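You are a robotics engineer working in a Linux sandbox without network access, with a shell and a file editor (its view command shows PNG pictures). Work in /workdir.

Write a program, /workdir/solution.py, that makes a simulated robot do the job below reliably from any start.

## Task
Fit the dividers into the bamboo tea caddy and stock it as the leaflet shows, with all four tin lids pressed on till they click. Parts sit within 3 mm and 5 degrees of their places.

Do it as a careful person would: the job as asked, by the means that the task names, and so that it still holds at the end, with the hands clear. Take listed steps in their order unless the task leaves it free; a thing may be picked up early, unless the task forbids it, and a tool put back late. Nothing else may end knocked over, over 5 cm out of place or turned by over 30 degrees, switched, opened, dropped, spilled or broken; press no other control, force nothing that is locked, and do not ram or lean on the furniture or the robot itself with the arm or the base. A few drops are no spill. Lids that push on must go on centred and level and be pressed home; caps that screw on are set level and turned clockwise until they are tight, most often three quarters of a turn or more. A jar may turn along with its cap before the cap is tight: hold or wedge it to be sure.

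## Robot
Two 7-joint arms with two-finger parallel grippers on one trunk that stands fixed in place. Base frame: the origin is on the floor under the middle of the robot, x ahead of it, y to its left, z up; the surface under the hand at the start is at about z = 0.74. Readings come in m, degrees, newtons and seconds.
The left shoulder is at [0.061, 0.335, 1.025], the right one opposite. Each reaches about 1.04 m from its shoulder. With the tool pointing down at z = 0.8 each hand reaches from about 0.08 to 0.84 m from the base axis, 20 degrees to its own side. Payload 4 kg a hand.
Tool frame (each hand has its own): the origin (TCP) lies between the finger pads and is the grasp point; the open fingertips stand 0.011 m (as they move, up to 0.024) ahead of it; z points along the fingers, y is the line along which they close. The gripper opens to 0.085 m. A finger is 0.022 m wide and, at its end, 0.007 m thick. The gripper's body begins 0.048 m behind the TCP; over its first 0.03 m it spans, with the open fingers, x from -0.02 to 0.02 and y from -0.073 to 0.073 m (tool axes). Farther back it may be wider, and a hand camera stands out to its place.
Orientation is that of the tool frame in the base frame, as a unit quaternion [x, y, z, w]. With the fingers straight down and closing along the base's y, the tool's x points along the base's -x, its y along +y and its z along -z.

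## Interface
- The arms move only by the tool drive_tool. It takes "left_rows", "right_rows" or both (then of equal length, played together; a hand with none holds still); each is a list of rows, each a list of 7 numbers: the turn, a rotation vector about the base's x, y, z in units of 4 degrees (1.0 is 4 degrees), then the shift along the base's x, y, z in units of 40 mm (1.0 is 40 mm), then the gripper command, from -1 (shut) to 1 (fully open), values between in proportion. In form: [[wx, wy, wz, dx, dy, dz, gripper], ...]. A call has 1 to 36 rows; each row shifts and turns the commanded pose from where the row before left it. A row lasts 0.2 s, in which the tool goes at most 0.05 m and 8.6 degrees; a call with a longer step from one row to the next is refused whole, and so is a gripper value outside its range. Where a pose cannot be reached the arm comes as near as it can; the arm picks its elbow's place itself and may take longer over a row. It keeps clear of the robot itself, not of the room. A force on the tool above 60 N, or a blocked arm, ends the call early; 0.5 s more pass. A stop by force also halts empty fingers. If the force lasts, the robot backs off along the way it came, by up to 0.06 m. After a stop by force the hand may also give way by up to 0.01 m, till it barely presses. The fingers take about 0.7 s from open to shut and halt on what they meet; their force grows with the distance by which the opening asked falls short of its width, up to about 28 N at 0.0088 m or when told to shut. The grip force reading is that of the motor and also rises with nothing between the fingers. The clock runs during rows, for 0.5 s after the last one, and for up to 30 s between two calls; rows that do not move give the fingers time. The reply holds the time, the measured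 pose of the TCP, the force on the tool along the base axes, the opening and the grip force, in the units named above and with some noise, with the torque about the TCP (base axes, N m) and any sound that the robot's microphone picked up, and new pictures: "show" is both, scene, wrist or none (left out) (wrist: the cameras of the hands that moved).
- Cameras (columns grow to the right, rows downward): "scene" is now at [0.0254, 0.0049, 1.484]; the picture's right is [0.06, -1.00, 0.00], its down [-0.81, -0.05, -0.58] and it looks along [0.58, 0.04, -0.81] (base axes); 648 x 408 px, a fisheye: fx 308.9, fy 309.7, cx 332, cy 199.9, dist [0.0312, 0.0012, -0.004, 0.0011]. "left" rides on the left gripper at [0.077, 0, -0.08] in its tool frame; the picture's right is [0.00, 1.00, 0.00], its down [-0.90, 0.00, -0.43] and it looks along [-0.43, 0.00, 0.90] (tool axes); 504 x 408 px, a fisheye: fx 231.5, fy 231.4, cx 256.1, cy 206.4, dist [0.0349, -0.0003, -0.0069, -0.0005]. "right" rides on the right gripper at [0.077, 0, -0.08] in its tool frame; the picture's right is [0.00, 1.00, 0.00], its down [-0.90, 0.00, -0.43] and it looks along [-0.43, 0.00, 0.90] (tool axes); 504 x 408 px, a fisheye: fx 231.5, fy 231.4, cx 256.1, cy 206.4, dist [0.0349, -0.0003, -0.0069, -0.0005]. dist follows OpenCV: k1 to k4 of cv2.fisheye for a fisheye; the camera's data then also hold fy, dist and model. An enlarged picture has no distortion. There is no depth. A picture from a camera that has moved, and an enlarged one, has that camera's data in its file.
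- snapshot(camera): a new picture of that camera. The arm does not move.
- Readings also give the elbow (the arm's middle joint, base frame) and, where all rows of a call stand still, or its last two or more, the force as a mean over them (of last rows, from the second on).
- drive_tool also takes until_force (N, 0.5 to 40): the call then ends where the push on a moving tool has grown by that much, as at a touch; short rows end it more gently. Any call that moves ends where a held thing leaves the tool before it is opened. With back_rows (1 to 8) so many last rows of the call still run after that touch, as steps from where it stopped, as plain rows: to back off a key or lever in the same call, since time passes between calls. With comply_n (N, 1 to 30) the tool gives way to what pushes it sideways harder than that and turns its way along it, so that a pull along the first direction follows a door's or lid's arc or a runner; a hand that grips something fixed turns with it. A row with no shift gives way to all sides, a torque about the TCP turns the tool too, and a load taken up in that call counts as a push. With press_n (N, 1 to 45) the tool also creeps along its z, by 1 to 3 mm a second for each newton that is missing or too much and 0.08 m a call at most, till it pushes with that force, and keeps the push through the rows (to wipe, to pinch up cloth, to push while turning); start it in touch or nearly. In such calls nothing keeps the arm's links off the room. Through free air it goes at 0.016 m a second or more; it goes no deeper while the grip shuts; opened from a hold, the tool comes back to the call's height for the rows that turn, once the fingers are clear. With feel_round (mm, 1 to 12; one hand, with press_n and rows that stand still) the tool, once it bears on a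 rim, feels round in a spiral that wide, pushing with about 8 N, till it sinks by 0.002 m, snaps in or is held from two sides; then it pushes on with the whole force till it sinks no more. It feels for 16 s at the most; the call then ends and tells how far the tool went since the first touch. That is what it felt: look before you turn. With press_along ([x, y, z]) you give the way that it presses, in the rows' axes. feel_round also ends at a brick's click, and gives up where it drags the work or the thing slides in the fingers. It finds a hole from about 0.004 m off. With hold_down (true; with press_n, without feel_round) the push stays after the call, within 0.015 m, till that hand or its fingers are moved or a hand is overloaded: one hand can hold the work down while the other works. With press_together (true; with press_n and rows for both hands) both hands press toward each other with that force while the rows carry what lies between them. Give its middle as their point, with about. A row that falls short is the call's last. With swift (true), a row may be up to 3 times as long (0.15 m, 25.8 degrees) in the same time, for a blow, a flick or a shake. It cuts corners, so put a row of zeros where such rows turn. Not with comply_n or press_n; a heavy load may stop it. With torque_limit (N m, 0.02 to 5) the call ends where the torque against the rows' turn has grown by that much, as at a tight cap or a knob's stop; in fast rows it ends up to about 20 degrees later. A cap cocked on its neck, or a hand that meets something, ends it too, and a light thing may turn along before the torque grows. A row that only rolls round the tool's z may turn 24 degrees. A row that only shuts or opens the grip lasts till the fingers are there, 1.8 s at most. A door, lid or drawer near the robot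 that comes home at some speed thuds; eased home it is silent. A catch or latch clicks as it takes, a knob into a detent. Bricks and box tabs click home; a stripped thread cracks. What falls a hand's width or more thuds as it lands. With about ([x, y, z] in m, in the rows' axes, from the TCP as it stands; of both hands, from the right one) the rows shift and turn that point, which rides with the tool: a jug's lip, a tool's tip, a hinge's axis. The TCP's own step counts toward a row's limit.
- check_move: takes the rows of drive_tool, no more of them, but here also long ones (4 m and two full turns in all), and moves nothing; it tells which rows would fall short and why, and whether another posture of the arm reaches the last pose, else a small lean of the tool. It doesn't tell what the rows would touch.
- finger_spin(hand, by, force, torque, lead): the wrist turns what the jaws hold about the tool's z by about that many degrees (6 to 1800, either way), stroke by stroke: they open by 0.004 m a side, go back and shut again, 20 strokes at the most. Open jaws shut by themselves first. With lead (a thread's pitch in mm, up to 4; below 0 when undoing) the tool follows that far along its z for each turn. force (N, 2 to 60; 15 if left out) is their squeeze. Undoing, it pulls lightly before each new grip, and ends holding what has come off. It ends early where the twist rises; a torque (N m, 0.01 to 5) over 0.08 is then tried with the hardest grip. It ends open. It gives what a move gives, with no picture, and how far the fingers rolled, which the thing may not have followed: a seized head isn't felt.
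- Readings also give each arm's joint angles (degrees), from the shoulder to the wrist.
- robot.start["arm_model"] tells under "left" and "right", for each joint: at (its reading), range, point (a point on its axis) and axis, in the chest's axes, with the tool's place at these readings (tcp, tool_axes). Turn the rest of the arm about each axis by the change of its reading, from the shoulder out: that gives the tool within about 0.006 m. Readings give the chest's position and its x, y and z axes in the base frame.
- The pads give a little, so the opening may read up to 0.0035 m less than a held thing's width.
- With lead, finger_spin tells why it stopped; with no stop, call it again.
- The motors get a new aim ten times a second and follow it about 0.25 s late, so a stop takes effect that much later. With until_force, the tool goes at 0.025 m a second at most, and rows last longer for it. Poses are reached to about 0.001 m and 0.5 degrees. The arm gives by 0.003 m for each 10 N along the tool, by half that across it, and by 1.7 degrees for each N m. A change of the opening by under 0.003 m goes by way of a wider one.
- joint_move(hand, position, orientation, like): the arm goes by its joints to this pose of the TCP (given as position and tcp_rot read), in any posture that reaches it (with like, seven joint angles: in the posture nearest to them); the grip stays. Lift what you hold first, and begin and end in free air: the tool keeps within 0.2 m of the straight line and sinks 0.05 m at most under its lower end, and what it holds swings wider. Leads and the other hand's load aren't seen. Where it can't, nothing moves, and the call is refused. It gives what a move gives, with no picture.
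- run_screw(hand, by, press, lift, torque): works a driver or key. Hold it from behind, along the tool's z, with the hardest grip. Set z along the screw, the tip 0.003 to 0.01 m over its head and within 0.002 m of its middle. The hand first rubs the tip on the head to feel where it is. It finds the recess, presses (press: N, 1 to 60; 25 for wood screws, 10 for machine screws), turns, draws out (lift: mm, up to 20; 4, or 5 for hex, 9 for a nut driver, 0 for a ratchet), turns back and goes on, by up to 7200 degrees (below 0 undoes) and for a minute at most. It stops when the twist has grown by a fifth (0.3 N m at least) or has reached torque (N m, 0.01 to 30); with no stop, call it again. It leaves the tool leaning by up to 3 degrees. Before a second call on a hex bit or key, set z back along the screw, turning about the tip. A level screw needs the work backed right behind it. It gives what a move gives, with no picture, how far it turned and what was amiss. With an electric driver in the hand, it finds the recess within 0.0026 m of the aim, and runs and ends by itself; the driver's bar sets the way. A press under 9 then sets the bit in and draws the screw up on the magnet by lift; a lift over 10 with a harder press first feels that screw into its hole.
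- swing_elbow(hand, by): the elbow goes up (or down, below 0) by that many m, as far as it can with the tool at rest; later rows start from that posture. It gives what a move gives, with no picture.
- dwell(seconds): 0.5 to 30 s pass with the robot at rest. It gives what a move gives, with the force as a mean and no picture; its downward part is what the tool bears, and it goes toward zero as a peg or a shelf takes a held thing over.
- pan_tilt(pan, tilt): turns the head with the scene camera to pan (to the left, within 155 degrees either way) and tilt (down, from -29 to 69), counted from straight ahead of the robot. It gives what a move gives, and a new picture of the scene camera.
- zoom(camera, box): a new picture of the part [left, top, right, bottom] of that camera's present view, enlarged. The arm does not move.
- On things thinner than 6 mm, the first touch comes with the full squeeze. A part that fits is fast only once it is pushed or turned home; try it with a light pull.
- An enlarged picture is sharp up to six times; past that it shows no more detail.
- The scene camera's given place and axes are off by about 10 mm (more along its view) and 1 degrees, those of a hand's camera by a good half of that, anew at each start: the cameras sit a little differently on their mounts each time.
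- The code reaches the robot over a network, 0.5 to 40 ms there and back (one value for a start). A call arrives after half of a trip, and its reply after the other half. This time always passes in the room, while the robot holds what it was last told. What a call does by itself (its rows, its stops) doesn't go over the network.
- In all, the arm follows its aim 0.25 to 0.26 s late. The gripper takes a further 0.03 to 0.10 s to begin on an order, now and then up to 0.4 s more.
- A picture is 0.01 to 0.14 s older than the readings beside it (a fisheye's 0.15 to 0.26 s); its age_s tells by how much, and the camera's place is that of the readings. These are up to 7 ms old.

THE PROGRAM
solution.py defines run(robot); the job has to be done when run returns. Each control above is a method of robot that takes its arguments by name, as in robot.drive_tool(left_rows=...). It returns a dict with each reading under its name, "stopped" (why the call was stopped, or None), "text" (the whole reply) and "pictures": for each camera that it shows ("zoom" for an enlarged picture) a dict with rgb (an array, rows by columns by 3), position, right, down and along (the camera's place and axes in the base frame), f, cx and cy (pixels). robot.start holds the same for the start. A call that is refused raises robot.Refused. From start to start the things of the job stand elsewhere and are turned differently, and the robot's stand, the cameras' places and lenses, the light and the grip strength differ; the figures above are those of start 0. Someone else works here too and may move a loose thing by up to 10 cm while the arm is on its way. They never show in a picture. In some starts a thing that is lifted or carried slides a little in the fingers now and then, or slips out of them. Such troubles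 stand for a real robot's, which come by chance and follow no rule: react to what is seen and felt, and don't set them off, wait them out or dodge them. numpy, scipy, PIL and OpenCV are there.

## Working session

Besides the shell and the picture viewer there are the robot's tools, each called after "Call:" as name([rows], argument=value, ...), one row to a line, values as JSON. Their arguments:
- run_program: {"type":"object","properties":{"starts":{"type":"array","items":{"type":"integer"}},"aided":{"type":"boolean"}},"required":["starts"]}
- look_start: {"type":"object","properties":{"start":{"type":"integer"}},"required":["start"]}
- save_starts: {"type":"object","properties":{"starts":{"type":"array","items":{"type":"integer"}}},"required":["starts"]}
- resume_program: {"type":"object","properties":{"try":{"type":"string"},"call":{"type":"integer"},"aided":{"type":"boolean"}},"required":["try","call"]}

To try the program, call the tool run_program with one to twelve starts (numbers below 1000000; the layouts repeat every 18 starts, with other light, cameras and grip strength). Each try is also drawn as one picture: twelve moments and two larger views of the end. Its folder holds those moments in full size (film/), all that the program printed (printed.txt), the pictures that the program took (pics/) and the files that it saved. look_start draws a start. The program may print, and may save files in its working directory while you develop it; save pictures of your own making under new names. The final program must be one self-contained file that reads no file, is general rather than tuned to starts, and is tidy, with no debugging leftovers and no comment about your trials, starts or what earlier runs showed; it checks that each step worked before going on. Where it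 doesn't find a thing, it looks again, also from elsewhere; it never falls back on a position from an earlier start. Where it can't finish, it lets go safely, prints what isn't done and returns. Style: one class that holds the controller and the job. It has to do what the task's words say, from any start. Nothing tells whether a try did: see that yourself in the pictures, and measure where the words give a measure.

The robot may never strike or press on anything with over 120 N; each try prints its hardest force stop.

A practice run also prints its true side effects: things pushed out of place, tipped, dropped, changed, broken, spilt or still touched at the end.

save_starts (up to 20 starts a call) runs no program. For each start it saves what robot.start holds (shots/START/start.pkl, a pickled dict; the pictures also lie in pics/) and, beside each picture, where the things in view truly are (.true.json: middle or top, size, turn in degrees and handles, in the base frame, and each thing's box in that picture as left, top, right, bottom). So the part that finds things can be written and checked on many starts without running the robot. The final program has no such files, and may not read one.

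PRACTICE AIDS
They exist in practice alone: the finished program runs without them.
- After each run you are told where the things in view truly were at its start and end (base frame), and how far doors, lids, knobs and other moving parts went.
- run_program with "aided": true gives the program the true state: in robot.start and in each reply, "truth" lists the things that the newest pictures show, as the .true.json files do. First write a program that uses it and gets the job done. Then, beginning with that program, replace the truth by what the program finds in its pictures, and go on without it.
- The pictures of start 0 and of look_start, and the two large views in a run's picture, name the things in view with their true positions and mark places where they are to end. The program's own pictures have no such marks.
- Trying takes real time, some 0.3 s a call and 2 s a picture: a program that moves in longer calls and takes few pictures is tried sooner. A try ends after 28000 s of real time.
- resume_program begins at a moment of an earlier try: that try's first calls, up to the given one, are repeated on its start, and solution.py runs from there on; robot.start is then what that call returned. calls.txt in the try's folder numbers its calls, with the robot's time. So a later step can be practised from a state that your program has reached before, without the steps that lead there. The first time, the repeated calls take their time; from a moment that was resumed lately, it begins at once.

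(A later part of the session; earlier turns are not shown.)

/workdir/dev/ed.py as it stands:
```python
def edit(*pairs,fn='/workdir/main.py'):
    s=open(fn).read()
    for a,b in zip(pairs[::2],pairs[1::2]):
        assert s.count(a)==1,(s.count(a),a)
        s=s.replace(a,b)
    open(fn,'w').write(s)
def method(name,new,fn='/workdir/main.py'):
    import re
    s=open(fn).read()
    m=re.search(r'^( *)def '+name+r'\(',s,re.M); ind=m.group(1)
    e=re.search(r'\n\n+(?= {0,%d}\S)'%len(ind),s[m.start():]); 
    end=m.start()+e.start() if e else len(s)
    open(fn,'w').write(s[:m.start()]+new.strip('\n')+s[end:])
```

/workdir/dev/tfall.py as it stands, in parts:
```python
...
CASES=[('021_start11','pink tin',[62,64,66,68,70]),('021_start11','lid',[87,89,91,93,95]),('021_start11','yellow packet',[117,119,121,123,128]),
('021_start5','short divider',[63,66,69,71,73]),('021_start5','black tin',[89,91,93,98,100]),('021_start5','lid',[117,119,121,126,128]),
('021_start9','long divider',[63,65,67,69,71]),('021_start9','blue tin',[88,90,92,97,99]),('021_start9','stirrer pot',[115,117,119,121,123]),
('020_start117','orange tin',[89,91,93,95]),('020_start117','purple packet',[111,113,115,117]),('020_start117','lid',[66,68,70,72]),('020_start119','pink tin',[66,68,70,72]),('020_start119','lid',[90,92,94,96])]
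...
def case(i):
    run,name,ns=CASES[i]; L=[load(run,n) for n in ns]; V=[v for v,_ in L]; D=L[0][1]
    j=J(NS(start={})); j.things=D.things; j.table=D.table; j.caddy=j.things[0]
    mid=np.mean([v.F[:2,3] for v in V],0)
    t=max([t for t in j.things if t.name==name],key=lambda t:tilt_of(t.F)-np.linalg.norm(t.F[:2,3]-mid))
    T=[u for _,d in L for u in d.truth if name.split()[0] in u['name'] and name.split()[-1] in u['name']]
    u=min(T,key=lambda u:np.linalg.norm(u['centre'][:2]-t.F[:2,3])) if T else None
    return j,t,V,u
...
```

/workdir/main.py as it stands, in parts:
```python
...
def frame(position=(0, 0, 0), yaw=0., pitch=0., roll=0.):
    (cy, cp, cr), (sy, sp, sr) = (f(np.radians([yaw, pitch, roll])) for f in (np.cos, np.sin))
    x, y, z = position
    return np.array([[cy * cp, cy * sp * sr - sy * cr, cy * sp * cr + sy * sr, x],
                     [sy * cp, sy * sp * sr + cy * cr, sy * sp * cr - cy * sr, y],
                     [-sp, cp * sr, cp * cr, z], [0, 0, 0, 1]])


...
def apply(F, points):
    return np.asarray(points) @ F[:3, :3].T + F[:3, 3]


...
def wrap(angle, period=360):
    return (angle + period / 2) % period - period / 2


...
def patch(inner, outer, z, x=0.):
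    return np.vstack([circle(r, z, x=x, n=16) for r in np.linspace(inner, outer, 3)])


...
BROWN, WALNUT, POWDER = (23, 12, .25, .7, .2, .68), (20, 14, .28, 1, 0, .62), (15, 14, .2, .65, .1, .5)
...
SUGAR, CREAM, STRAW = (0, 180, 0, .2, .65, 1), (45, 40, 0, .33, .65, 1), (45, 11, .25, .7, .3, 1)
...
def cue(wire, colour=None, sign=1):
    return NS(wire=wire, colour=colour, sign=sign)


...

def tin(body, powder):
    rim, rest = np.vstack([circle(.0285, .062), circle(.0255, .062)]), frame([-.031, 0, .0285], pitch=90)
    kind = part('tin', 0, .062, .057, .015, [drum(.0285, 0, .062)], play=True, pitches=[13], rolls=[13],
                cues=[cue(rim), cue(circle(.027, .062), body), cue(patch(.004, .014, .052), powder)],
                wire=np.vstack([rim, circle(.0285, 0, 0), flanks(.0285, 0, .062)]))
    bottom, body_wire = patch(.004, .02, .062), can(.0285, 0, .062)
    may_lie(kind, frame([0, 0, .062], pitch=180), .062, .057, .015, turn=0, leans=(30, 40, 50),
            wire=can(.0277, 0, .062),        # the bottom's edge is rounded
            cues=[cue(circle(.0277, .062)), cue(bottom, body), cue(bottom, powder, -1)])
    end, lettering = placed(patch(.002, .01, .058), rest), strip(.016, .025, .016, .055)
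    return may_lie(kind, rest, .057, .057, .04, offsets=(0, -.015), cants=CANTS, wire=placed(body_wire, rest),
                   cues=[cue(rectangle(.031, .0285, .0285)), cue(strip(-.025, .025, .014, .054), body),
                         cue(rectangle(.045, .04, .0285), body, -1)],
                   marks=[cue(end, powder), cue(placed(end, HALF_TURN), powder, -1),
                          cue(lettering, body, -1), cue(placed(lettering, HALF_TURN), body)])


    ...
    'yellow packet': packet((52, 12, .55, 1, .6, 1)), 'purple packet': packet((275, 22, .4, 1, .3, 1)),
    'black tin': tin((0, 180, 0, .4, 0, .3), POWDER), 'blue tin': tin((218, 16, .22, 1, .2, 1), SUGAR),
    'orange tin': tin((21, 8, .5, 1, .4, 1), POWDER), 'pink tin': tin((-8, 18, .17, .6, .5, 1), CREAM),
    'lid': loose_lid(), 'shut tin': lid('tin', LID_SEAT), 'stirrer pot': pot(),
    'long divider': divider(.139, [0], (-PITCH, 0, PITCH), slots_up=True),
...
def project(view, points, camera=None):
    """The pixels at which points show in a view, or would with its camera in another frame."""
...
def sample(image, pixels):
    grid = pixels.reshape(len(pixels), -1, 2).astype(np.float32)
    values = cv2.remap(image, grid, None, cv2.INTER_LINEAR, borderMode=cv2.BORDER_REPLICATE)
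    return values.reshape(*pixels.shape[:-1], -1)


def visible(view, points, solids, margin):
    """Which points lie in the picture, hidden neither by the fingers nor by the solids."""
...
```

```bash
cd /workdir/dev; tail -12 cases.py; cat > thsv.py <<'E'
from tfall import *
for i in map(int,sys.argv[1].split(',')):
    j,t,V,u=case(i)
    c=np.array(u['centre']); print(i,CASES[i][:2],c,u['tilt'])
    for v in V:
        P=apply(frame([c[0],c[1],c[2]-.031]),patch(.004,.02,.062)[:,0])
        if not visible(v,P,[],0).all(): continue
        e=v.F[:3,3]-P.mean(0)
        hsv=cv2.cvtColor(sample(v.rgb,project(v,P)[None])/255,cv2.COLOR_RGB2HSV)[0]
        print('    ',round(e[2]/np.linalg.norm(e),2),np.percentile(wrap(hsv[:,0]),[10,50,90]).round(0),np.percentile(hsv[:,1],[10,50,90]).round(2),np.percentile(hsv[:,2],[10,50,90]).round(2))
E
python thsv.py 42,43,44,45,46,47,48,49
```

```text
CASES+=[('025_start225','blue tin',[224,226,228,233,235]),('025_start217','stirrer pot',[680,685,687,689,691]),('025_start217','stirrer pot',[721,723,725,727,729]),('025_start231','black tin',[226,228,230,232,234]),
('025_start223','long divider',[66,68,70,72,74]),('025_start226','long divider',[68,70,72,74,76]),('025_start229','short divider',[119,121,123,125,127]),('025_start217','short divider',[161,163,165,167,169]),('025_start231','yellow packet',[147,149,151,153,155]),
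('025_start225','long divider',[67,69,71,73,75]),('025_start226','pink tin',[382,384,386,388,390]),('024_start210','black tin',[190,192,194,196,198])]
CASES+=[('031_start300','long divider',[67,69,71,73,75]),('031_start303','purple packet',[667,669,671,673,675]),('031_start304','red packet',[541,543,545,547,549]),('031_start305','blue tin',[267,269,271,273,275])]
CASES+=[('039_start329','yellow packet',[583,585,587,589,591]),('039_start329','yellow packet',[614,616,618,620,622]),('039_start330','stirrer pot',[588,593,595,597,599]),('039_start330','stirrer pot',[665,667,669,671,673]),('039_start332','short divider',[146,148,150,152,154]),('039_start332','short divider',[218,220,222,224,226])]
CASES+=[('039_start332','short divider',[879,881,883,885,887]),('039_start332','short divider',[889,891,893,895,897])]
CASES+=[('042_start330','stirrer pot',n) for n in ([3,8,10,12,14],[17,19,21,23,25],[31,34,36,38,43,46,48,50],[55,57,59,63,68,70,72,76])]
CASES+=[('039_start329','black tin',[200,202,204,209,211])]
CASES+=[('048_start409','pink tin',[442,447,449,451,453]),('048_start409','pink tin',[480,482,484,486,488]),('048_start410','pink tin',[379,381,383,385,387]),('048_start410','pink tin',[411,413,415,417,419]),('048_start409','black tin',[121,123,125,127,129]),('048_start409','black tin',[132,134,136,138,140]),('048_start409','black tin',[170,172,174,176,178])]
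42 ('039_start329', 'black tin') [ 0.394 -0.167  0.776] 13
     1.0 [15. 17. 19.] [0.31 0.42 0.44] [0.25 0.29 0.31]
     0.99 [14. 17. 19.] [0.31 0.44 0.48] [0.19 0.22 0.23]
     1.0 [14. 16. 19.] [0.36 0.45 0.49] [0.16 0.21 0.22]
     0.94 [14. 16. 17.] [0.31 0.41 0.44] [0.2  0.33 0.35]
     1.0 [15. 16. 19.] [0.33 0.42 0.45] [0.23 0.3  0.33]
43 ('048_start409', 'pink tin') [ 0.4   -0.008  0.771] 180
     0.99 [-41. -31. -25.] [0.09 0.15 0.19] [1. 1. 1.]
     0.94 [-25. -22. -19.] [0.12 0.16 0.2 ] [1. 1. 1.]
     0.96 [-34. -29. -24.] [0.07 0.09 0.13] [1. 1. 1.]
     0.87 [-38. -31. -27.] [0.07 0.1  0.14] [1. 1. 1.]
     0.95 [-46. -39. -32.] [0.05 0.07 0.1 ] [1. 1. 1.]
44 ('048_start409', 'pink tin') [ 0.4   -0.008  0.771] 180
     0.98 [-11. -10.  -9.] [0.38 0.39 0.41] [0.87 0.94 0.97]
     1.0 [-10. -10.  -9.] [0.38 0.39 0.4 ] [0.89 0.91 0.95]
     1.0 [-10.  -9.  -9.] [0.35 0.38 0.4 ] [0.86 0.9  0.98]
     0.96 [-43. -30. -22.] [0.12 0.17 0.2 ] [1. 1. 1.]
     1.0 [-23. -22. -20.] [0.2  0.21 0.22] [1. 1. 1.]
45 ('048_start410', 'pink tin') [ 0.535 -0.036  0.771] 180
     0.97 [-13. -12. -11.] [0.36 0.38 0.39] [0.93 0.96 1.  ]
     0.99 [-35. -28. -23.] [0.16 0.2  0.22] [1. 1. 1.]
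     0.99 [-60. -60. -44.] [0.08 0.1  0.14] [1. 1. 1.]
     0.95 [-51. -43. -35.] [0.11 0.14 0.17] [1. 1. 1.]
     0.98 [-47. -41. -37.] [0.12 0.14 0.15] [1. 1. 1.]
46 ('048_start410', 'pink tin') [ 0.535 -0.036  0.771] 180
     0.99 [-20. -17. -15.] [0.25 0.3  0.33] [0.98 1.   1.  ]
     0.98 [-43. -38. -29.] [0.13 0.14 0.18] [1. 1. 1.]
     1.0 [-26. -20. -18.] [0.2  0.25 0.27] [1. 1. 1.]
     0.97 [-48. -40. -32.] [0.13 0.16 0.2 ] [1. 1. 1.]
     1.0 [-60. -49. -40.] [0.08 0.13 0.15] [1. 1. 1.]
47 ('048_start409', 'black tin') [0.593 0.01  0.779] 180
     0.91 [11. 18. 28.] [0.05 0.07 0.08] [0.29 0.32 0.35]
     0.86 [13. 18. 25.] [0.07 0.09 0.1 ] [0.28 0.29 0.3 ]
     0.9 [11. 18. 24.] [0.06 0.07 0.09] [0.28 0.3  0.32]
     0.92 [ 8. 15. 23.] [0.06 0.07 0.08] [0.29 0.31 0.34]
     0.91 [14. 18. 25.] [0.06 0.07 0.09] [0.28 0.29 0.31]
48 ('048_start409', 'black tin') [0.593 0.01  0.779] 180
     0.98 [12. 19. 27.] [0.06 0.08 0.1 ] [0.24 0.29 0.37]
     0.98 [ 6. 18. 25.] [0.04 0.05 0.05] [0.4  0.42 0.44]
     1.0 [ 4. 18. 28.] [0.04 0.04 0.05] [0.36 0.41 0.42]
     0.96 [-7.  1. 19.] [0.02 0.03 0.04] [0.41 0.47 0.54]
     1.0 [10. 18. 27.] [0.03 0.05 0.06] [0.35 0.39 0.41]
49 ('048_start409', 'black tin') [0.593 0.01  0.779] 180
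     0.98 [11. 20. 26.] [0.05 0.07 0.09] [0.24 0.28 0.35]
     0.98 [ 8. 17. 26.] [0.04 0.05 0.05] [0.39 0.41 0.43]
     1.0 [ 8. 17. 24.] [0.04 0.04 0.05] [0.39 0.44 0.45]
     0.96 [-4. 10. 22.] [0.02 0.03 0.04] [0.4  0.46 0.53]
     1.0 [ 5. 15. 28.] [0.03 0.04 0.06] [0.32 0.36 0.38]
```

```bash
cd /workdir/dev; cp ../main.py ../tmp/main_049pre.py; python - <<'E'
from ed import *
edit('''def tin(body, powder):
''','''def tin(body, powder, glossy=None):
    """An open tin. Its bottom mirrors the light; glossy is its colour then, if that differs much from the body's."""
''',
'cue(bottom, body), cue(bottom, powder, -1)])','cue(bottom, glossy or body), cue(bottom, powder, -1)])',
'''    'black tin': tin((0, 180, 0, .4, 0, .3), POWDER), 'blue tin': tin((218, 16, .22, 1, .2, 1), SUGAR),
    'orange tin': tin((21, 8, .5, 1, .4, 1), POWDER), 'pink tin': tin((-8, 18, .17, .6, .5, 1), CREAM),
''','''    'black tin': tin((0, 180, 0, .4, 0, .3), POWDER, glossy=(0, 180, 0, .16, 0, .5)),
    'blue tin': tin((218, 16, .22, 1, .2, 1), SUGAR), 'orange tin': tin((21, 8, .5, 1, .4, 1), POWDER),
    'pink tin': tin((-8, 18, .17, .6, .5, 1), CREAM, glossy=(-28, 34, .07, .6, .5, 1)),
''')
E
(python tfall.py 43,44,45,46,47,48,49,42 > ../tmp/f1.txt 2>&1 &  python tfall.py 0,4,7,9,12,14,17,24,25,29 > ../tmp/f2.txt 2>&1; wait); cat ../tmp/f1.txt ../tmp/f2.txt
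```

```text
43 ('048_start409', 'pink tin') True pink tin/0 [400 -8 739 | -0 1 -2] err (array([-0.,  1., -1.]), 165.0, 180) 33s 32
      0.43 q0.43 a1.00 n5.0 pink tin/0 [400 -8 739 | -0 1 -2]
      0.35 q0.36 a0.99 n5.0 pink tin/0 [418 3 740 | -4 -25 15]
44 ('048_start409', 'pink tin') True pink tin/0 [395 -6 739 | 0 3 1] err (array([-3.,  1., -1.]), 165.0, 180) 31s 26
      0.55 q0.55 a1.00 n5.0 pink tin/0 [395 -6 739 | 0 3 1]
      0.19 q0.41 a0.99 n1.5 pink tin/1 [695 76 811 | -165 1 0]
45 ('048_start410', 'pink tin') True pink tin/0 [532 -37 739 | -0 3 -1] err (array([-2., -0., -1.]), 139.0, 180) 30s 21
      0.46 q0.46 a1.00 n5.0 pink tin/0 [532 -37 739 | -0 3 -1]
      0.06 q0.97 a0.50 n0.7 pink tin [591 -240 754 | 0 -0 43]
46 ('048_start410', 'pink tin') True pink tin/0 [535 -34 739 | -0 -1 1] err (array([-0.,  2., -1.]), 139.0, 180) 30s 23
      0.46 q0.46 a1.00 n5.0 pink tin/0 [535 -34 739 | -0 -1 1]
      0.10 q0.58 a1.00 n0.5 pink tin/1 [275 -240 824 | -92 3 -0]
47 ('048_start409', 'black tin') True black tin/0 [592 9 746 | -0 -0 -1] err (array([-1., -0., -2.]), -45.0, 180) 33s 33
      0.70 q0.70 a1.00 n3.5 black tin/0 [592 9 746 | -0 -0 -1]
      0.42 q0.42 a1.00 n4.7 black tin/0 [585 18 750 | 1 8 8]
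48 ('048_start409', 'black tin') True black tin/0 [592 10 748 | -0 1 0] err (array([-1., -0., -1.]), -45.0, 180) 33s 32
      0.72 q0.73 a0.99 n4.3 black tin/0 [592 10 748 | -0 1 0]
      0.11 q0.19 a0.90 n2.3 black tin/0 [401 -189 809 | 1 -12 -10]
49 ('048_start409', 'black tin') True black tin/0 [591 10 748 | -0 2 -0] err (array([-1., -0., -0.]), -45.0, 180) 32s 30
      0.74 q0.75 a0.99 n4.3 black tin/0 [591 10 748 | -0 2 -0]
      0.13 q0.19 a0.92 n2.4 black tin/0 [394 -182 805 | 1 -8 -10]
42 ('039_start329', 'black tin') True black tin [395 -173 742 | 0 -0 -12] err (array([ 1.,  0., -4.]), -15.0, 13) 33s 39
      0.40 q0.42 a0.97 n5.0 black tin [395 -173 742 | 0 -0 -12]
      0.19 q0.44 a0.97 n1.4 black tin/1 [695 -135 809 | -90 4 -0]
0 ('021_start11', 'pink tin') True pink tin/1 [649 -551 739 | -135 -1 -0] err (array([-1.,  0., -2.]), 135.0, 90) 29s 24
      0.62 q0.67 a0.96 n5.0 pink tin/1 [649 -551 739 | -135 -1 -0]
      0.35 q0.37 a0.98 n5.0 pink tin/0 [649 -544 738 | -1 -2 12]
4 ('021_start5', 'black tin') True black tin/1 [441 -155 736 | 43 -1 -0] err (array([ 0., -1., -3.]), 134.0, 89) 32s 38
      0.43 q0.63 a0.83 n5.0 black tin/1 [441 -155 736 | 43 -1 -0]
      0.21 q0.32 a0.81 n5.0 black tin/0 [430 -168 739 | 0 -2 -5]
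7 ('021_start9', 'blue tin') True blue tin/1 [460 -140 737 | -150 -0 -0] err (array([-1.,  1., -3.]), -59.0, 90) 28s 27
      0.61 q0.69 a0.94 n5.0 blue tin/1 [460 -140 737 | -150 -0 -0]
      0.33 q0.36 a0.95 n5.0 blue tin/0 [485 -127 748 | -2 -26 12]
9 ('020_start117', 'orange tin') True orange tin/1 [391 578 739 | 116 2 0] err (array([-1.,  1., -1.]), 27.0, 90) 28s 43
      0.44 q0.56 a0.89 n3.0 orange tin/1 [391 578 739 | 116 2 0]
      0.28 q0.33 a0.94 n2.9 orange tin/0 [389 564 746 | -1 3 -16]
12 ('020_start119', 'pink tin') True pink tin [359 -486 741 | -0 1 -0] err (array([1., 2., 1.]), -142.0, 0) 26s 24
      0.48 q0.56 a0.99 n2.6 pink tin [359 -486 741 | -0 1 -0]
      0.12 q0.75 a1.00 n0.5 pink tin/1 [244 -416 818 | 88 -2 -0]
14 ('025_start225', 'blue tin') True blue tin/0 [543 -147 741 | -0 -0 1] err (array([-1., -0.,  1.]), -75.0, 180) 30s 23
      0.66 q0.67 a1.00 n5.0 blue tin/0 [543 -147 741 | -0 -0 1]
      0.26 q0.29 a0.96 n5.0 blue tin/1 [549 -153 745 | -87 0 -0]
17 ('025_start231', 'black tin') True black tin [741 -357 741 | -0 -0 -1] err (array([-0., -0., -3.]), 34.0, 0) 33s 31
      0.37 q0.38 a0.99 n5.0 black tin [741 -357 741 | -0 -0 -1]
      0.32 q0.40 a0.90 n5.0 black tin/1 [757 -359 745 | -0 -15 0]
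24 ('025_start226', 'pink tin') True pink tin [549 -394 739 | -0 2 -1] err (array([ 0., -0., -1.]), 65.0, 0) 29s 27
      0.60 q0.67 a0.94 n5.0 pink tin [549 -394 739 | -0 2 -1]
      0.10 q0.53 a1.00 n0.5 pink tin/1 [617 -79 816 | 2 -1 -0]
25 ('024_start210', 'black tin') True black tin [546 -397 743 | 0 -1 -1] err (array([ 2.,  1., -1.]), -92.0, 0) 29s 34
      0.40 q0.46 a0.94 n5.0 black tin [546 -397 743 | 0 -1 -1]
      0.19 q0.28 a0.83 n5.0 black tin/1 [556 -401 747 | -18 -8 1]
29 ('031_start305', 'blue tin') True blue tin [1049 -278 739 | -0 -1 0] err (array([ 1.,  0., -1.]), -160.0, 0) 17s 12
      0.45 q0.53 a0.92 n4.0 blue tin [1049 -278 739 | -0 -1 0]
      0.10 q0.56 a1.00 n0.5 blue tin/1 [781 -3 821 | -168 -5 -1]
```

```bash
cd /workdir; awk 'length>120' main.py | wc -l; grep -n "#" main.py | grep -v "^[0-9]*: *# ---" | head -60; python -m pyflakes main.py 2>&1 | head; ls runs | tail -8; head -5 solution.py
```

```text
0
65:# A wire is an array of edge points, each with its place, its direction and two face normals.
66:# A point shows as an edge where exactly one of its two faces is turned toward the camera.
167:REACH = .722                 # shoulder to wrist, a little short of the straight arm
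260:# A colour is (hue, hue tolerance, least and most saturation, least and most brightness).
261:# A cue is (wire, colour, sign): a level wire that lies on an edge (no colour), on that colour, or off it.
281:    usual = dict(play=False,                   # whether its place in the caddy leaves it free to be off centre
282:                 squeeze=.01,                  # by how much the fingers are asked to close on it
283:                 rooms=(.02, .012, .006),      # by how much they open beyond its width, the safest first
284:                 offsets=(0,),                 # where along its x it may be gripped
285:                 leans=range(0, 61, 10),       # how the hand may tilt about the line on which the fingers close
286:                 cants=(0,),                   # and across that line
287:                 pitches=(), rolls=(),         # by how much it may be propped up after a fall, either way
288:                 marks=())                     # cues that tell its two ends apart
305:    if turn and not kind.turn:        # a round thing on its side looks the same however it has rolled
319:            wire=can(.0277, 0, .062),        # the bottom's edge is rounded
429:# The leaflet's steps in their order: the part, what takes it, and where. The caddy's x points at its ring.
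688:    CLEAR = .145              # over the table: what moves above this passes over everything but the leaflet
689:    RISE = .052               # straight travel that frees a part from the caddy, or the fingers from a part
690:    ALLOWED = .002            # a part that is farther off its place is centred again
691:    BACK = .09                # how far from a part the hand that takes it over has its first look
701:        self.daring = 0        # from 0 to 3: how steep and tight a grip may be, raised while a part cannot be gripped
889:        x = np.zeros(10)        # the caddy's shift and turn, then the camera's step on its mount
1075:        except RuntimeError:        # short of its post, the hand still sees enough
1242:        for other in movable:        # a part that this one would shut in is taken out first
1248:        for thing in parts:          # a part that no grip takes all the way is set down in between
1251:        for thing in parts:          # a neighbour of the part or of its goal that is in the way is set aside
python3.13: No module named pyflakes
047_start408
047_start409
047_start410
047_start411
048_start401
048_start407
048_start409
048_start410
import sys; sys.path.insert(0,'/workdir/dev'); import flip
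def run(robot): flip.go(robot)
```

```bash
cd /workdir; cp main.py solution.py; cp main.py tmp/main_049.py; python -c "import ast;ast.parse(open('solution.py').read())"
```

```text
(no output)
```

Call:
run_program(starts=[412,413,414,415,416,417])

```text
start 412: the program ran to its end; ended at 1121 s after 537 calls; force stops 0; side effects: none; picture: runs/049_start412/film.png
truly, at the start (base frame, m): bamboo tea caddy middle [0.59, -0.038, 0.762], turned -93.0 degrees; long divider middle [0.575, 0.388, 0.766], turned 0.0 degrees; short divider middle [0.575, 0.35, 0.766], turned -90.0 degrees; short divider middle [0.575, 0.312, 0.766], turned -90.0 degrees; short divider middle [0.575, 0.274, 0.766], turned -90.0 degrees; black coffee tin middle [0.488, -0.541, 0.771], turned 8.0 degrees; blue sugar tin middle [0.598, -0.462, 0.775], turned 90.0 degrees; orange cocoa tin middle [0.592, -0.379, 0.775], turned 66.0 degrees; pink whitener tin middle [0.726, -0.557, 0.771], turned -160.0 degrees; red tea packet middle [0.807, -0.416, 0.797], turned 166.0 degrees; green tea packet middle [0.688, -0.392, 0.801], turned -180.0 degrees; yellow tea packet middle [0.648, 0.217, 0.801], turned -157.0 degrees; purple tea packet middle [0.68, -0.283, 0.801], turned -90.0 degrees; stirrer pot middle [0.701, 0.444, 0.789], turned 15.0 degrees; tin lid middle [0.551, -0.284, 0.755], turned -165.0 degrees; tin lid middle [0.448, -0.18, 0.752], turned 97.0 degrees
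truly, at the end (base frame, m): bamboo tea caddy middle [0.592, -0.038, 0.762], turned -93.0 degrees; long divider middle [0.593, -0.009, 0.77], turned -93.0 degrees; short divider middle [0.597, 0.06, 0.77], turned -93.0 degrees; short divider middle [0.594, -0.01, 0.77], turned -93.0 degrees; short divider middle [0.59, -0.078, 0.77], turned -93.0 degrees; black coffee tin middle [0.564, 0.096, 0.779], turned 50.0 degrees; blue sugar tin middle [0.56, 0.027, 0.779], turned 117.0 degrees; orange cocoa tin middle [0.557, -0.043, 0.779], turned 138.0 degrees; pink whitener tin middle [0.553, -0.111, 0.779], turned -103.0 degrees; red tea packet middle [0.633, 0.092, 0.805], turned 177.0 degrees; green tea packet middle [0.629, 0.023, 0.805], turned -93.0 degrees; yellow tea packet middle [0.626, -0.046, 0.805], turned 87.0 degrees; purple tea packet middle [0.623, -0.115, 0.805], turned -3.0 degrees; stirrer pot middle [0.584, -0.182, 0.797], turned -96.0 degrees; tin lid middle [0.553, -0.111, 0.816], turned 177.0 degrees; tin lid middle [0.56, 0.027, 0.816], turned 124.0 degrees
Trying again: the lid slipped out of the fingers.

start 413: the program ran to its end; ended at 1135 s after 541 calls; force stops 0; side effects: none; picture: runs/049_start413/film.png
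truly, at the start (base frame, m): bamboo tea caddy middle [0.699, 0.062, 0.762], turned -88.0 degrees; long divider middle [0.649, 0.517, 0.766], turned 4.0 degrees; short divider middle [0.652, 0.479, 0.766], turned -86.0 degrees; short divider middle [0.655, 0.442, 0.766], turned -86.0 degrees; short divider middle [0.658, 0.404, 0.766], turned -86.0 degrees; black coffee tin middle [0.605, -0.483, 0.771], turned -164.0 degrees; blue sugar tin middle [0.956, -0.232, 0.771], turned -154.0 degrees; orange cocoa tin middle [0.553, -0.04, 0.771], turned -132.0 degrees; pink whitener tin middle [0.552, -0.278, 0.775], turned 10.0 degrees; red tea packet middle [0.777, -0.436, 0.797], turned -62.0 degrees; green tea packet middle [0.663, -0.323, 0.801], turned 28.0 degrees; yellow tea packet middle [0.698, 0.339, 0.801], turned 121.0 degrees; purple tea packet middle [0.777, -0.246, 0.801], turned 81.0 degrees; stirrer pot middle [0.824, 0.017, 0.789], turned -97.0 degrees; tin lid middle [0.551, -0.202, 0.755], turned -90.0 degrees; tin lid middle [0.692, -0.458, 0.752], turned 90.0 degrees
truly, at the end (base frame, m): bamboo tea caddy middle [0.7, 0.062, 0.762], turned -88.0 degrees; long divider middle [0.699, 0.09, 0.77], turned -88.0 degrees; short divider middle [0.697, 0.159, 0.77], turned -88.0 degrees; short divider middle [0.699, 0.09, 0.77], turned -88.0 degrees; short divider middle [0.701, 0.021, 0.77], turned -88.0 degrees; black coffee tin middle [0.663, 0.193, 0.779], turned -73.0 degrees; blue sugar tin middle [0.663, 0.125, 0.779], turned -78.0 degrees; orange cocoa tin middle [0.667, 0.056, 0.779], turned -175.0 degrees; pink whitener tin middle [0.668, -0.013, 0.779], turned 88.0 degrees; red tea packet middle [0.731, 0.194, 0.805], turned 2.0 degrees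; green tea packet middle [0.732, 0.127, 0.805], turned 2.0 degrees; yellow tea packet middle [0.734, 0.058, 0.805], turned 2.0 degrees; purple tea packet middle [0.736, -0.011, 0.805], turned -178.0 degrees; stirrer pot middle [0.704, -0.083, 0.797], turned -50.0 degrees; tin lid middle [0.667, 0.056, 0.816], turned -73.0 degrees; tin lid middle [0.668, -0.013, 0.816], turned 153.0 degrees

start 414: the program ran to its end; ended at 1137 s after 544 calls; force stops 0; side effects: none; picture: runs/049_start414/film.png
truly, at the start (base frame, m): bamboo tea caddy middle [0.618, 0.154, 0.762], turned -92.0 degrees; long divider middle [0.586, 0.583, 0.766], turned -2.0 degrees; short divider middle [0.585, 0.545, 0.766], turned -92.0 degrees; short divider middle [0.584, 0.507, 0.766], turned -92.0 degrees; short divider middle [0.583, 0.469, 0.766], turned -92.0 degrees; black coffee tin middle [0.479, -0.345, 0.771], turned -95.0 degrees; blue sugar tin middle [0.674, -0.366, 0.771], turned 121.0 degrees; orange cocoa tin middle [0.557, -0.135, 0.775], turned 39.0 degrees; pink whitener tin middle [0.432, 0.024, 0.771], turned -126.0 degrees; red tea packet middle [0.81, -0.117, 0.797], turned 1.0 degrees; green tea packet middle [0.68, -0.257, 0.801], turned -90.0 degrees; yellow tea packet middle [0.552, 0.682, 0.797], turned -14.0 degrees; purple tea packet middle [0.652, -0.177, 0.801], turned -85.0 degrees; stirrer pot middle [0.694, 0.511, 0.793], turned -76.0 degrees; tin lid middle [0.797, -0.276, 0.752], turned -25.0 degrees; tin lid middle [0.563, -0.371, 0.752], turned -179.0 degrees
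truly, at the end (base frame, m): bamboo tea caddy middle [0.619, 0.154, 0.762], turned -92.0 degrees; long divider middle [0.62, 0.182, 0.77], turned -92.0 degrees; short divider middle [0.618, 0.114, 0.77], turned -92.0 degrees; short divider middle [0.62, 0.182, 0.77], turned -91.0 degrees; short divider middle [0.622, 0.251, 0.77], turned -91.0 degrees; black coffee tin middle [0.588, 0.287, 0.779], turned -68.0 degrees; blue sugar tin middle [0.586, 0.218, 0.779], turned 165.0 degrees; orange cocoa tin middle [0.584, 0.149, 0.779], turned 7.0 degrees; pink whitener tin middle [0.582, 0.081, 0.779], turned -158.0 degrees; red tea packet middle [0.657, 0.285, 0.805], turned -92.0 degrees; green tea packet middle [0.656, 0.215, 0.805], turned -92.0 degrees; yellow tea packet middle [0.654, 0.147, 0.805], turned 178.0 degrees; purple tea packet middle [0.651, 0.079, 0.805], turned -2.0 degrees; stirrer pot middle [0.615, 0.01, 0.797], turned 177.0 degrees; tin lid middle [0.582, 0.081, 0.816], turned 17.0 degrees; tin lid middle [0.584, 0.149, 0.816], turned -134.0 degrees
Trying again: the pink tin is no longer under the hand.
Trying again: something has been moved.

start 415: the program ran to its end; ended at 1418 s after 443 calls; force stops 0; side effects: none; picture: runs/049_start415/film.png
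truly, at the start (base frame, m): bamboo tea caddy middle [0.677, 0.02, 0.762], turned -96.0 degrees; long divider middle [0.597, 0.448, 0.766], turned 1.0 degrees; short divider middle [0.598, 0.41, 0.766], turned -89.0 degrees; short divider middle [0.599, 0.372, 0.766], turned -89.0 degrees; short divider middle [0.6, 0.334, 0.766], turned -89.0 degrees; black coffee tin middle [0.593, -0.298, 0.775], turned 158.0 degrees; blue sugar tin middle [0.688, -0.318, 0.775], turned -165.0 degrees; orange cocoa tin middle [0.491, -0.392, 0.775], turned -79.0 degrees; pink whitener tin middle [0.727, -0.527, 0.771], turned 160.0 degrees; red tea packet middle [0.518, 0.009, 0.797], turned 0.0 degrees; green tea packet middle [0.87, -0.429, 0.797], turned -79.0 degrees; yellow tea packet middle [0.686, 0.277, 0.801], turned -130.0 degrees; purple tea packet middle [0.72, -0.23, 0.801], turned -90.0 degrees; stirrer pot middle [0.812, 0.316, 0.789], turned -87.0 degrees; tin lid middle [0.499, -0.544, 0.752], turned 18.0 degrees; tin lid middle [0.484, -0.279, 0.756], turned 103.0 degrees
truly, at the end (base frame, m): bamboo tea caddy middle [0.678, 0.02, 0.762], turned -96.0 degrees; long divider middle [0.681, 0.048, 0.77], turned -96.0 degrees; short divider middle [0.57, 0.417, 0.763], turned -108.0 degrees; short divider middle [0.681, 0.048, 0.77], turned -96.0 degrees; short divider middle [0.689, 0.117, 0.77], turned -96.0 degrees; black coffee tin middle [0.593, -0.298, 0.775], turned 158.0 degrees; blue sugar tin middle [0.688, -0.318, 0.775], turned -165.0 degrees; orange cocoa tin middle [0.491, -0.392, 0.775], turned -79.0 degrees; pink whitener tin middle [0.727, -0.527, 0.771], turned 160.0 degrees; red tea packet middle [0.518, 0.009, 0.797], turned 0.0 degrees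; green tea packet middle [0.87, -0.429, 0.797], turned -79.0 degrees; yellow tea packet middle [0.66, 0.283, 0.801], turned -125.0 degrees; purple tea packet middle [0.72, -0.23, 0.801], turned -90.0 degrees; stirrer pot middle [0.812, 0.316, 0.789], turned -87.0 degrees; tin lid middle [0.499, -0.544, 0.752], turned 18.0 degrees; tin lid middle [0.484, -0.279, 0.756], turned 103.0 degrees
Trying again: the short divider slipped out of the fingers.
Trying again: the fingers met something beside the short divider.
Trying again: the fingers met something beside the short divider.
Trying again: the short divider could not be gripped.
Trying again: the short divider could not be gripped.
Trying again: the short divider could not be gripped.
Trying again: the short divider could not be gripped.
Trying again: the short divider could not be gripped.
Trying again: the short divider could not be gripped.
Trying again: the short divider could not be gripped.
Trying again: the short divider could not be gripped.
Trying again: the short divider could not be gripped.
Trying again: the short divider could not be gripped.
Trying again: the short divider could not be gripped.
Trying again: the short divider could not be gripped.
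Trying again: the short divider could not be gripped.
Trying again: the short divider could not be gripped.
Stopped: 16 tries failed. Not done: short divider, black tin, blue tin, orange tin, pink tin, lid, lid, lid, lid, red packet, green packet, yellow packet, purple packet, stirrer pot, the last check

start 416: the program ran to its end; ended at 1095 s after 534 calls; force stops 0; side effects: none; picture: runs/049_start416/film.png
truly, at the start (base frame, m): bamboo tea caddy middle [0.698, 0.031, 0.762], turned -86.0 degrees; long divider middle [0.631, 0.471, 0.766], turned -1.0 degrees; short divider middle [0.63, 0.433, 0.766], turned -91.0 degrees; short divider middle [0.63, 0.395, 0.766], turned -91.0 degrees; short divider middle [0.63, 0.357, 0.766], turned -91.0 degrees; black coffee tin middle [0.681, -0.397, 0.775], turned -90.0 degrees; blue sugar tin middle [0.605, -0.486, 0.771], turned -152.0 degrees; orange cocoa tin middle [0.848, -0.253, 0.771], turned -82.0 degrees; pink whitener tin middle [0.496, -0.282, 0.775], turned 117.0 degrees; red tea packet middle [0.509, -0.085, 0.797], turned -109.0 degrees; green tea packet middle [0.778, -0.491, 0.797], turned 73.0 degrees; yellow tea packet middle [0.619, 0.3, 0.801], turned 148.0 degrees; purple tea packet middle [0.723, -0.219, 0.801], turned -90.0 degrees; stirrer pot middle [0.56, 0.156, 0.789], turned 14.0 degrees; tin lid middle [0.474, 0.002, 0.752], turned -108.0 degrees; tin lid middle [0.478, 0.107, 0.752], turned 12.0 degrees
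truly, at the end (base frame, m): bamboo tea caddy middle [0.7, 0.031, 0.762], turned -86.0 degrees; long divider middle [0.698, 0.059, 0.77], turned -86.0 degrees; short divider middle [0.694, 0.128, 0.77], turned -86.0 degrees; short divider middle [0.699, 0.059, 0.77], turned -86.0 degrees; short divider middle [0.703, -0.009, 0.77], turned -86.0 degrees; black coffee tin middle [0.658, 0.16, 0.779], turned -27.0 degrees; blue sugar tin middle [0.661, 0.091, 0.779], turned -73.0 degrees; orange cocoa tin middle [0.667, 0.023, 0.779], turned -18.0 degrees; pink whitener tin middle [0.671, -0.046, 0.779], turned -179.0 degrees; red tea packet middle [0.726, 0.165, 0.805], turned -86.0 degrees; green tea packet middle [0.731, 0.096, 0.805], turned 4.0 degrees; yellow tea packet middle [0.735, 0.027, 0.805], turned 93.0 degrees; purple tea packet middle [0.739, -0.041, 0.805], turned 4.0 degrees; stirrer pot middle [0.709, -0.114, 0.797], turned 31.0 degrees; tin lid middle [0.671, -0.046, 0.816], turned -159.0 degrees; tin lid middle [0.658, 0.16, 0.816], turned 31.0 degrees

start 417: the program ran to its end; ended at 1071 s after 520 calls; force stops 0; side effects: none; picture: runs/049_start417/film.png
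truly, at the start (base frame, m): bamboo tea caddy middle [0.627, 0.153, 0.762], turned -90.0 degrees; long divider middle [0.577, 0.581, 0.766], turned -3.0 degrees; short divider middle [0.576, 0.543, 0.766], turned -93.0 degrees; short divider middle [0.574, 0.505, 0.766], turned -93.0 degrees; short divider middle [0.572, 0.467, 0.766], turned -93.0 degrees; black coffee tin middle [0.624, -0.381, 0.771], turned 60.0 degrees; blue sugar tin middle [0.485, 0.154, 0.771], turned -45.0 degrees; orange cocoa tin middle [0.532, -0.226, 0.775], turned 92.0 degrees; pink whitener tin middle [0.533, -0.381, 0.771], turned -173.0 degrees; red tea packet middle [0.691, -0.189, 0.801], turned 94.0 degrees; green tea packet middle [0.579, -0.089, 0.801], turned 75.0 degrees; yellow tea packet middle [0.687, 0.395, 0.801], turned -93.0 degrees; purple tea packet middle [0.909, -0.123, 0.797], turned -172.0 degrees; stirrer pot middle [0.553, 0.429, 0.793], turned 164.0 degrees; tin lid middle [0.756, -0.364, 0.752], turned 42.0 degrees; tin lid middle [0.454, 0.037, 0.752], turned -168.0 degrees
truly, at the end (base frame, m): bamboo tea caddy middle [0.629, 0.152, 0.762], turned -90.0 degrees; long divider middle [0.629, 0.181, 0.77], turned -90.0 degrees; short divider middle [0.629, 0.25, 0.77], turned -90.0 degrees; short divider middle [0.63, 0.181, 0.77], turned -90.0 degrees; short divider middle [0.63, 0.112, 0.77], turned -90.0 degrees; black coffee tin middle [0.594, 0.285, 0.779], turned 135.0 degrees; blue sugar tin middle [0.594, 0.215, 0.779], turned -105.0 degrees; orange cocoa tin middle [0.595, 0.147, 0.779], turned 152.0 degrees; pink whitener tin middle [0.594, 0.077, 0.779], turned -113.0 degrees; red tea packet middle [0.663, 0.285, 0.805], turned 0.0 degrees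; green tea packet middle [0.663, 0.215, 0.805], turned 0.0 degrees; yellow tea packet middle [0.663, 0.147, 0.805], turned -180.0 degrees; purple tea packet middle [0.664, 0.078, 0.805], turned -89.0 degrees; stirrer pot middle [0.629, 0.007, 0.797], turned 58.0 degrees; tin lid middle [0.595, 0.147, 0.816], turned 86.0 degrees; tin lid middle [0.594, 0.215, 0.816], turned -154.0 degrees
```

View /workdir/runs/049_start415/film.png

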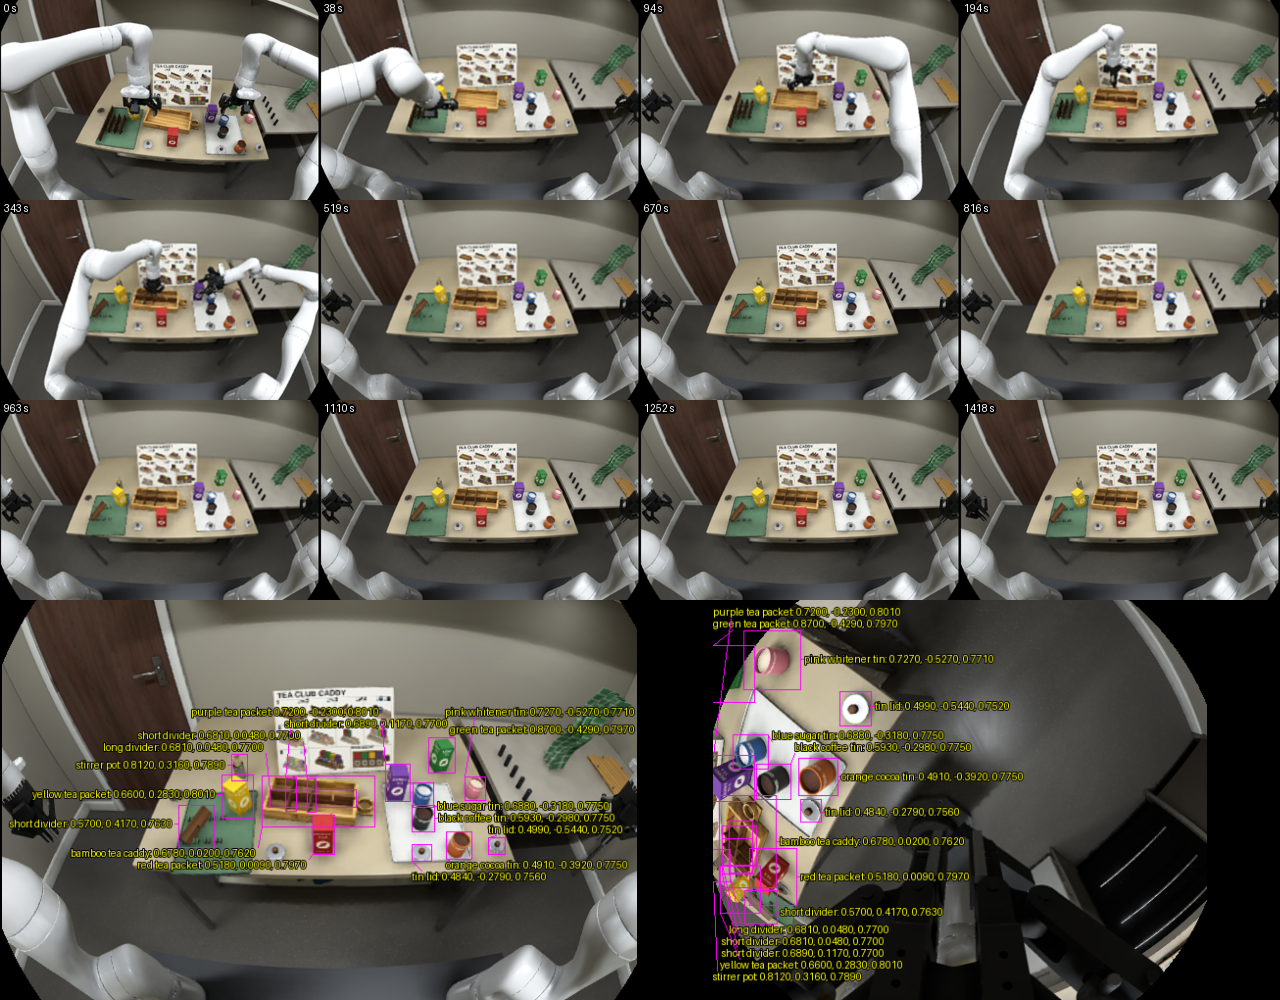

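```bash
cd /workdir; ls runs/049_start415; ls runs/049_start415/pics | tr '\n' ' ' | cut -c1-3500; echo; sed -n 125,260p runs/049_start415/calls.txt | cut -c1-150; cat dev/t407.py; cat dev/replay.py
```

```text
calls.txt
film
film.png
pics
printed.txt
solution.py
000_left.json 000_left.png 000_right.json 000_right.png 000_scene.json 000_scene.png 007_scene.json 007_scene.png 009_scene.json 009_scene.png 010_scene.json 010_scene.png 012_scene.json 012_scene.png 014_left.json 014_left.png 017_left.json 017_left.png 019_left.json 019_left.png 022_left.json 022_left.png 025_left.json 025_left.png 027_left.json 027_left.png 030_left.json 030_left.png 032_left.json 032_left.png 035_left.json 035_left.png 042_right.json 042_right.png 044_right.json 044_right.png 047_right.json 047_right.png 049_right.json 049_right.png 052_right.json 052_right.png 054_right.json 054_right.png 057_right.json 057_right.png 059_right.json 059_right.png 062_right.json 062_right.png 065_scene.json 065_scene.png 066_scene.json 066_scene.png 068_scene.json 068_scene.png 071_left.json 071_left.png 073_left.json 073_left.png 082_left.json 082_left.png 083_right.json 083_right.png 085_left.json 085_left.png 086_right.json 086_right.png 097_left.json 097_left.png 101_left.json 101_left.png 103_left.json 103_left.png 110_left.json 110_left.png 113_left.json 113_left.png 115_left.json 115_left.png 117_left.json 117_left.png 119_left.json 119_left.png 123_left.json 123_left.png 125_left.json 125_left.png 133_left.json 133_left.png 134_right.json 134_right.png 137_left.json 137_left.png 138_right.json 138_right.png 149_left.json 149_left.png 152_left.json 152_left.png 154_left.json 154_left.png 162_left.json 162_left.png 163_right.json 163_right.png 166_left.json 166_left.png 167_right.json 167_right.png 177_left.json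 177_left.png 183_right.json 183_right.png 185_right.json 185_right.png 195_right.json 195_right.png 197_right.json 197_right.png 204_scene.json 204_scene.png 217_left.json 217_left.png 219_left.json 219_left.png 221_left.json 221_left.png 224_left.json 224_left.png 226_left.json 226_left.png 231_scene.json 231_scene.png 240_left.json 240_left.png 242_left.json 242_left.png 245_left.json 245_left.png 247_left.json 247_left.png 249_left.json 249_left.png 252_scene.json 252_scene.png 261_left.json 261_left.png 263_left.json 263_left.png 265_left.json 265_left.png 268_left.json 268_left.png 270_left.json 270_left.png 273_scene.json 273_scene.png 282_left.json 282_left.png 284_left.json 284_left.png 286_left.json 286_left.png 288_left.json 288_left.png 291_left.json 291_left.png 296_scene.json 296_scene.png 305_left.json 305_left.png 307_left.json 307_left.png 309_left.json 309_left.png 311_left.json 311_left.png 313_left.json 313_left.png 316_scene.json 316_scene.png 325_left.json 325_left.png 327_left.json 327_left.png 329_left.json 329_left.png 331_left.json 331_left.png 333_left.json 333_left.png 338_scene.json 338_scene.png 347_left.json 347_left.png 349_left.json 349_left.png 351_left.json 351_left.png 353_left.json 353_left.png 355_left.json 355_left.png 358_scene.json 358_scene.png 367_left.json 367_left.png 369_left.json 369_left.png 371_left.json 371_left.png 373_left.json 373_left.png 375_left.json 375_left.png 380_scene.json 380_scene.png 389_left.json 389_left.png 391_left.json 391_left.png 393_left.json 393_left.png 395_left.json 395_left.png 397_left.json 397_left.png 400_scene.json 400_scene.png 409_left.json 409_left.png 411_left.json 411_left.png 413_left.json 413_left.png 415_left.json 415_left.png 417_left.json 417_left.png 422_scene.json 422_scene.png 431_left.json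 431_left.png 433_left.json 433_left.png 435_left.json 435_left.png 437_left.json 437_left.png 439_left.json 439_left.png 442_scene.json 442_s

125 315.4 s drive_tool
126 318.8 s drive_tool
127 318.8 s snapshot
128 321.7 s drive_tool
129 321.7 s snapshot
130 323.9 s drive_tool
131 325.6 s drive_tool
132 327.5 s drive_tool
133 330.7 s drive_tool
134 334.3 s drive_tool
135 340.4 s drive_tool
136 340.4 s snapshot
137 340.5 s snapshot
138 343.3 s drive_tool
139 343.3 s snapshot
140 343.3 s snapshot
141 344.7 s drive_tool
142 346.1 s drive_tool
143 347.8 s drive_tool
144 348.9 s drive_tool
145 351.8 s drive_tool
146 354.0 s drive_tool
147 355.5 s drive_tool
148 357.0 s drive_tool
149 359.5 s drive_tool
150 359.5 s snapshot
151 366.9 s drive_tool
152 373.0 s drive_tool
153 380.8 s drive_tool
154 382.3 s drive_tool
155 382.3 s snapshot
156 385.7 s drive_tool
157 385.7 s snapshot
158 386.7 s drive_tool
159 388.2 s drive_tool
160 391.4 s drive_tool
161 399.1 s drive_tool
162 400.6 s drive_tool
163 409.7 s drive_tool
164 413.0 s drive_tool
165 413.0 s snapshot
166 416.2 s drive_tool
167 416.2 s snapshot
168 417.3 s drive_tool
169 418.8 s drive_tool
170 421.9 s drive_tool
171 429.7 s drive_tool
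172 433.0 s drive_tool
173 434.2 s snapshot
174 442.1 s drive_tool
175 443.9 s drive_tool
176 446.2 s drive_tool
177 448.2 s drive_tool
178 451.1 s drive_tool
179 452.4 s drive_tool
180 454.0 s drive_tool
181 457.1 s drive_tool
182 464.8 s drive_tool
183 466.3 s drive_tool
184 472.5 s drive_tool
185 472.5 s snapshot
186 475.8 s drive_tool
187 475.8 s snapshot
188 478.8 s drive_tool
189 478.8 s snapshot
190 481.7 s drive_tool
191 481.7 s snapshot
192 485.1 s drive_tool
193 485.1 s snapshot
194 519.4 s drive_tool
195 522.2 s joint_move
196 523.3 s drive_tool
197 524.7 s snapshot
198 532.0 s drive_tool
199 534.3 s drive_tool
200 536.4 s drive_tool
201 539.4 s drive_tool
202 540.7 s drive_tool
203 542.2 s drive_tool
204 545.3 s drive_tool
205 548.6 s drive_tool
206 548.6 s snapshot
207 552.0 s drive_tool
208 552.0 s snapshot
209 554.9 s drive_tool
210 554.9 s snapshot
211 557.9 s drive_tool
212 557.9 s snapshot
213 561.2 s drive_tool
214 561.2 s snapshot
215 595.6 s drive_tool
216 597.1 s snapshot
217 604.4 s drive_tool
218 606.9 s drive_tool
219 609.0 s drive_tool
220 611.9 s drive_tool
221 613.2 s drive_tool
222 614.7 s drive_tool
223 617.8 s drive_tool
224 621.1 s drive_tool
225 621.1 s snapshot
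226 624.5 s drive_tool
227 624.5 s snapshot
228 627.4 s drive_tool
229 627.4 s snapshot
230 630.4 s drive_tool
231 630.4 s snapshot
232 633.7 s drive_tool
233 633.8 s snapshot
234 668.1 s drive_tool
235 669.7 s snapshot
236 677.0 s drive_tool
237 679.3 s drive_tool
238 681.4 s drive_tool
239 684.3 s drive_tool
240 685.6 s drive_tool
241 687.1 s drive_tool
242 690.2 s drive_tool
243 693.6 s drive_tool
244 693.6 s snapshot
245 696.9 s drive_tool
246 696.9 s snapshot
247 699.9 s drive_tool
248 699.9 s snapshot
249 702.8 s drive_tool
250 702.8 s snapshot
251 706.2 s drive_tool
252 706.2 s snapshot
253 740.5 s drive_tool
254 743.0 s joint_move
255 744.0 s drive_tool
256 745.6 s snapshot
257 752.8 s drive_tool
258 755.1 s drive_tool
259 757.3 s drive_tool
260 760.2 s drive_tool
from replay import *
import pickle
W.QUIET[0]=1
j=Job(Bot('047_start407'))
try: D=pickle.load(open('/workdir/tmp/s407.pkl','rb')); j.things=W.undump(D.pop('things')); j.caddy=j.things[0]; vars(j).update(D)
except FileNotFoundError:
    j.survey(); pickle.dump(dict(things=W.dump(j.things),mount=j.mount,table=j.table,gains=j.gains),open('/workdir/tmp/s407.pkl','wb'))
done=[]
for name,base,place in STEPS[:7]:
    t=next(t for t in j.loose() if t.name==name); t.place=place; t.F=j.caddy.F@place
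def views(*ns):
    out=[]
    for n in ns:
        f,=glob.glob(f'/workdir/runs/047_start407/pics/{n:03d}_*.json'); j.robot.fs=[f]; out.append(j.look(f.split('_')[-1][:-5]))
    return out
pink=next(t for t in j.things if t.name=='pink tin')
if __name__=='__main__':
    import show
    show.sheet([show.draw(v,[],.8) for v in views(290,292,294,296,298,304,306,308,310,312,341,343)],4)
"""replay.py RUN: runs the survey offline on the pictures that a run took"""
import sys,json,glob,os; sys.path.insert(0,'/workdir'); os.chdir('/workdir/tmp')
import numpy as np, cv2
import wrap as W, main as M
from main import *
from builtins import print
W.log=lambda *a:print(*a,flush=True)
class Bot:
    Refused=KeyError
    def __init__(s,run):
        s.fs=[f for f in sorted(glob.glob(f'/workdir/runs/{run}/pics/*.json')) if not os.path.basename(f).startswith('000') and 'true' not in f]
        s.start={}; s.truth=[]; s.n=0
    def next(s,c):
        f=s.fs.pop(0); assert c in f,(f,c)
        d=json.load(open(f)); d['rgb']=cv2.imread(f[:-5]+'.png')[...,::-1].copy(); s.last=d; s.file=f; return {'pictures':{c:d}}
    def pan_tilt(s,**k): s.next('scene')
    def dwell(s,**k): pass
    def snapshot(s,camera): return s.next(camera)
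class Job(M.TeaCaddyJob):
    def park(s,h): pass
    def travel(s,*a,**k): pass
    def fingers_of(s,h):
        d=s.robot.last; C=frame(d['position']); C[:3,:3]=np.c_[d['right'],d['down'],d['along']]
        T=frame([.077,0,-.08]); T[:3,:3]=np.c_[[0,1,0],[-.902,0,-.43],[-.43,0,.902]]
        return [(C@inverse(T)@TOOL,x) for x in fingers(.085)]
    def locate(s,t,views,area):
        s.views=views; r=super().locate(t,views,area); print('  =>',t.name,r,t.F is not None and W.fs(t.F)); return r
    def locate_fallen(s,t,views,*a):
        W.QUIET[0]=1; r=super().locate_fallen(t,views,*a); W.QUIET[0]=0; print('  FALLEN',r,W.kname(t.kind.wire),t.F is not None and W.fs(t.F),s.robot.file); return r
    def calibrate(s,c,*a,**k):
        W.QUIET[0]=1; F=super().calibrate(c,*a,**k); W.QUIET[0]=0; print('calib',c,W.fs(s.mount[c]),W.fs(F)); return F
if __name__=='__main__':
    j=Job(Bot(sys.argv[1])); j.survey()
```

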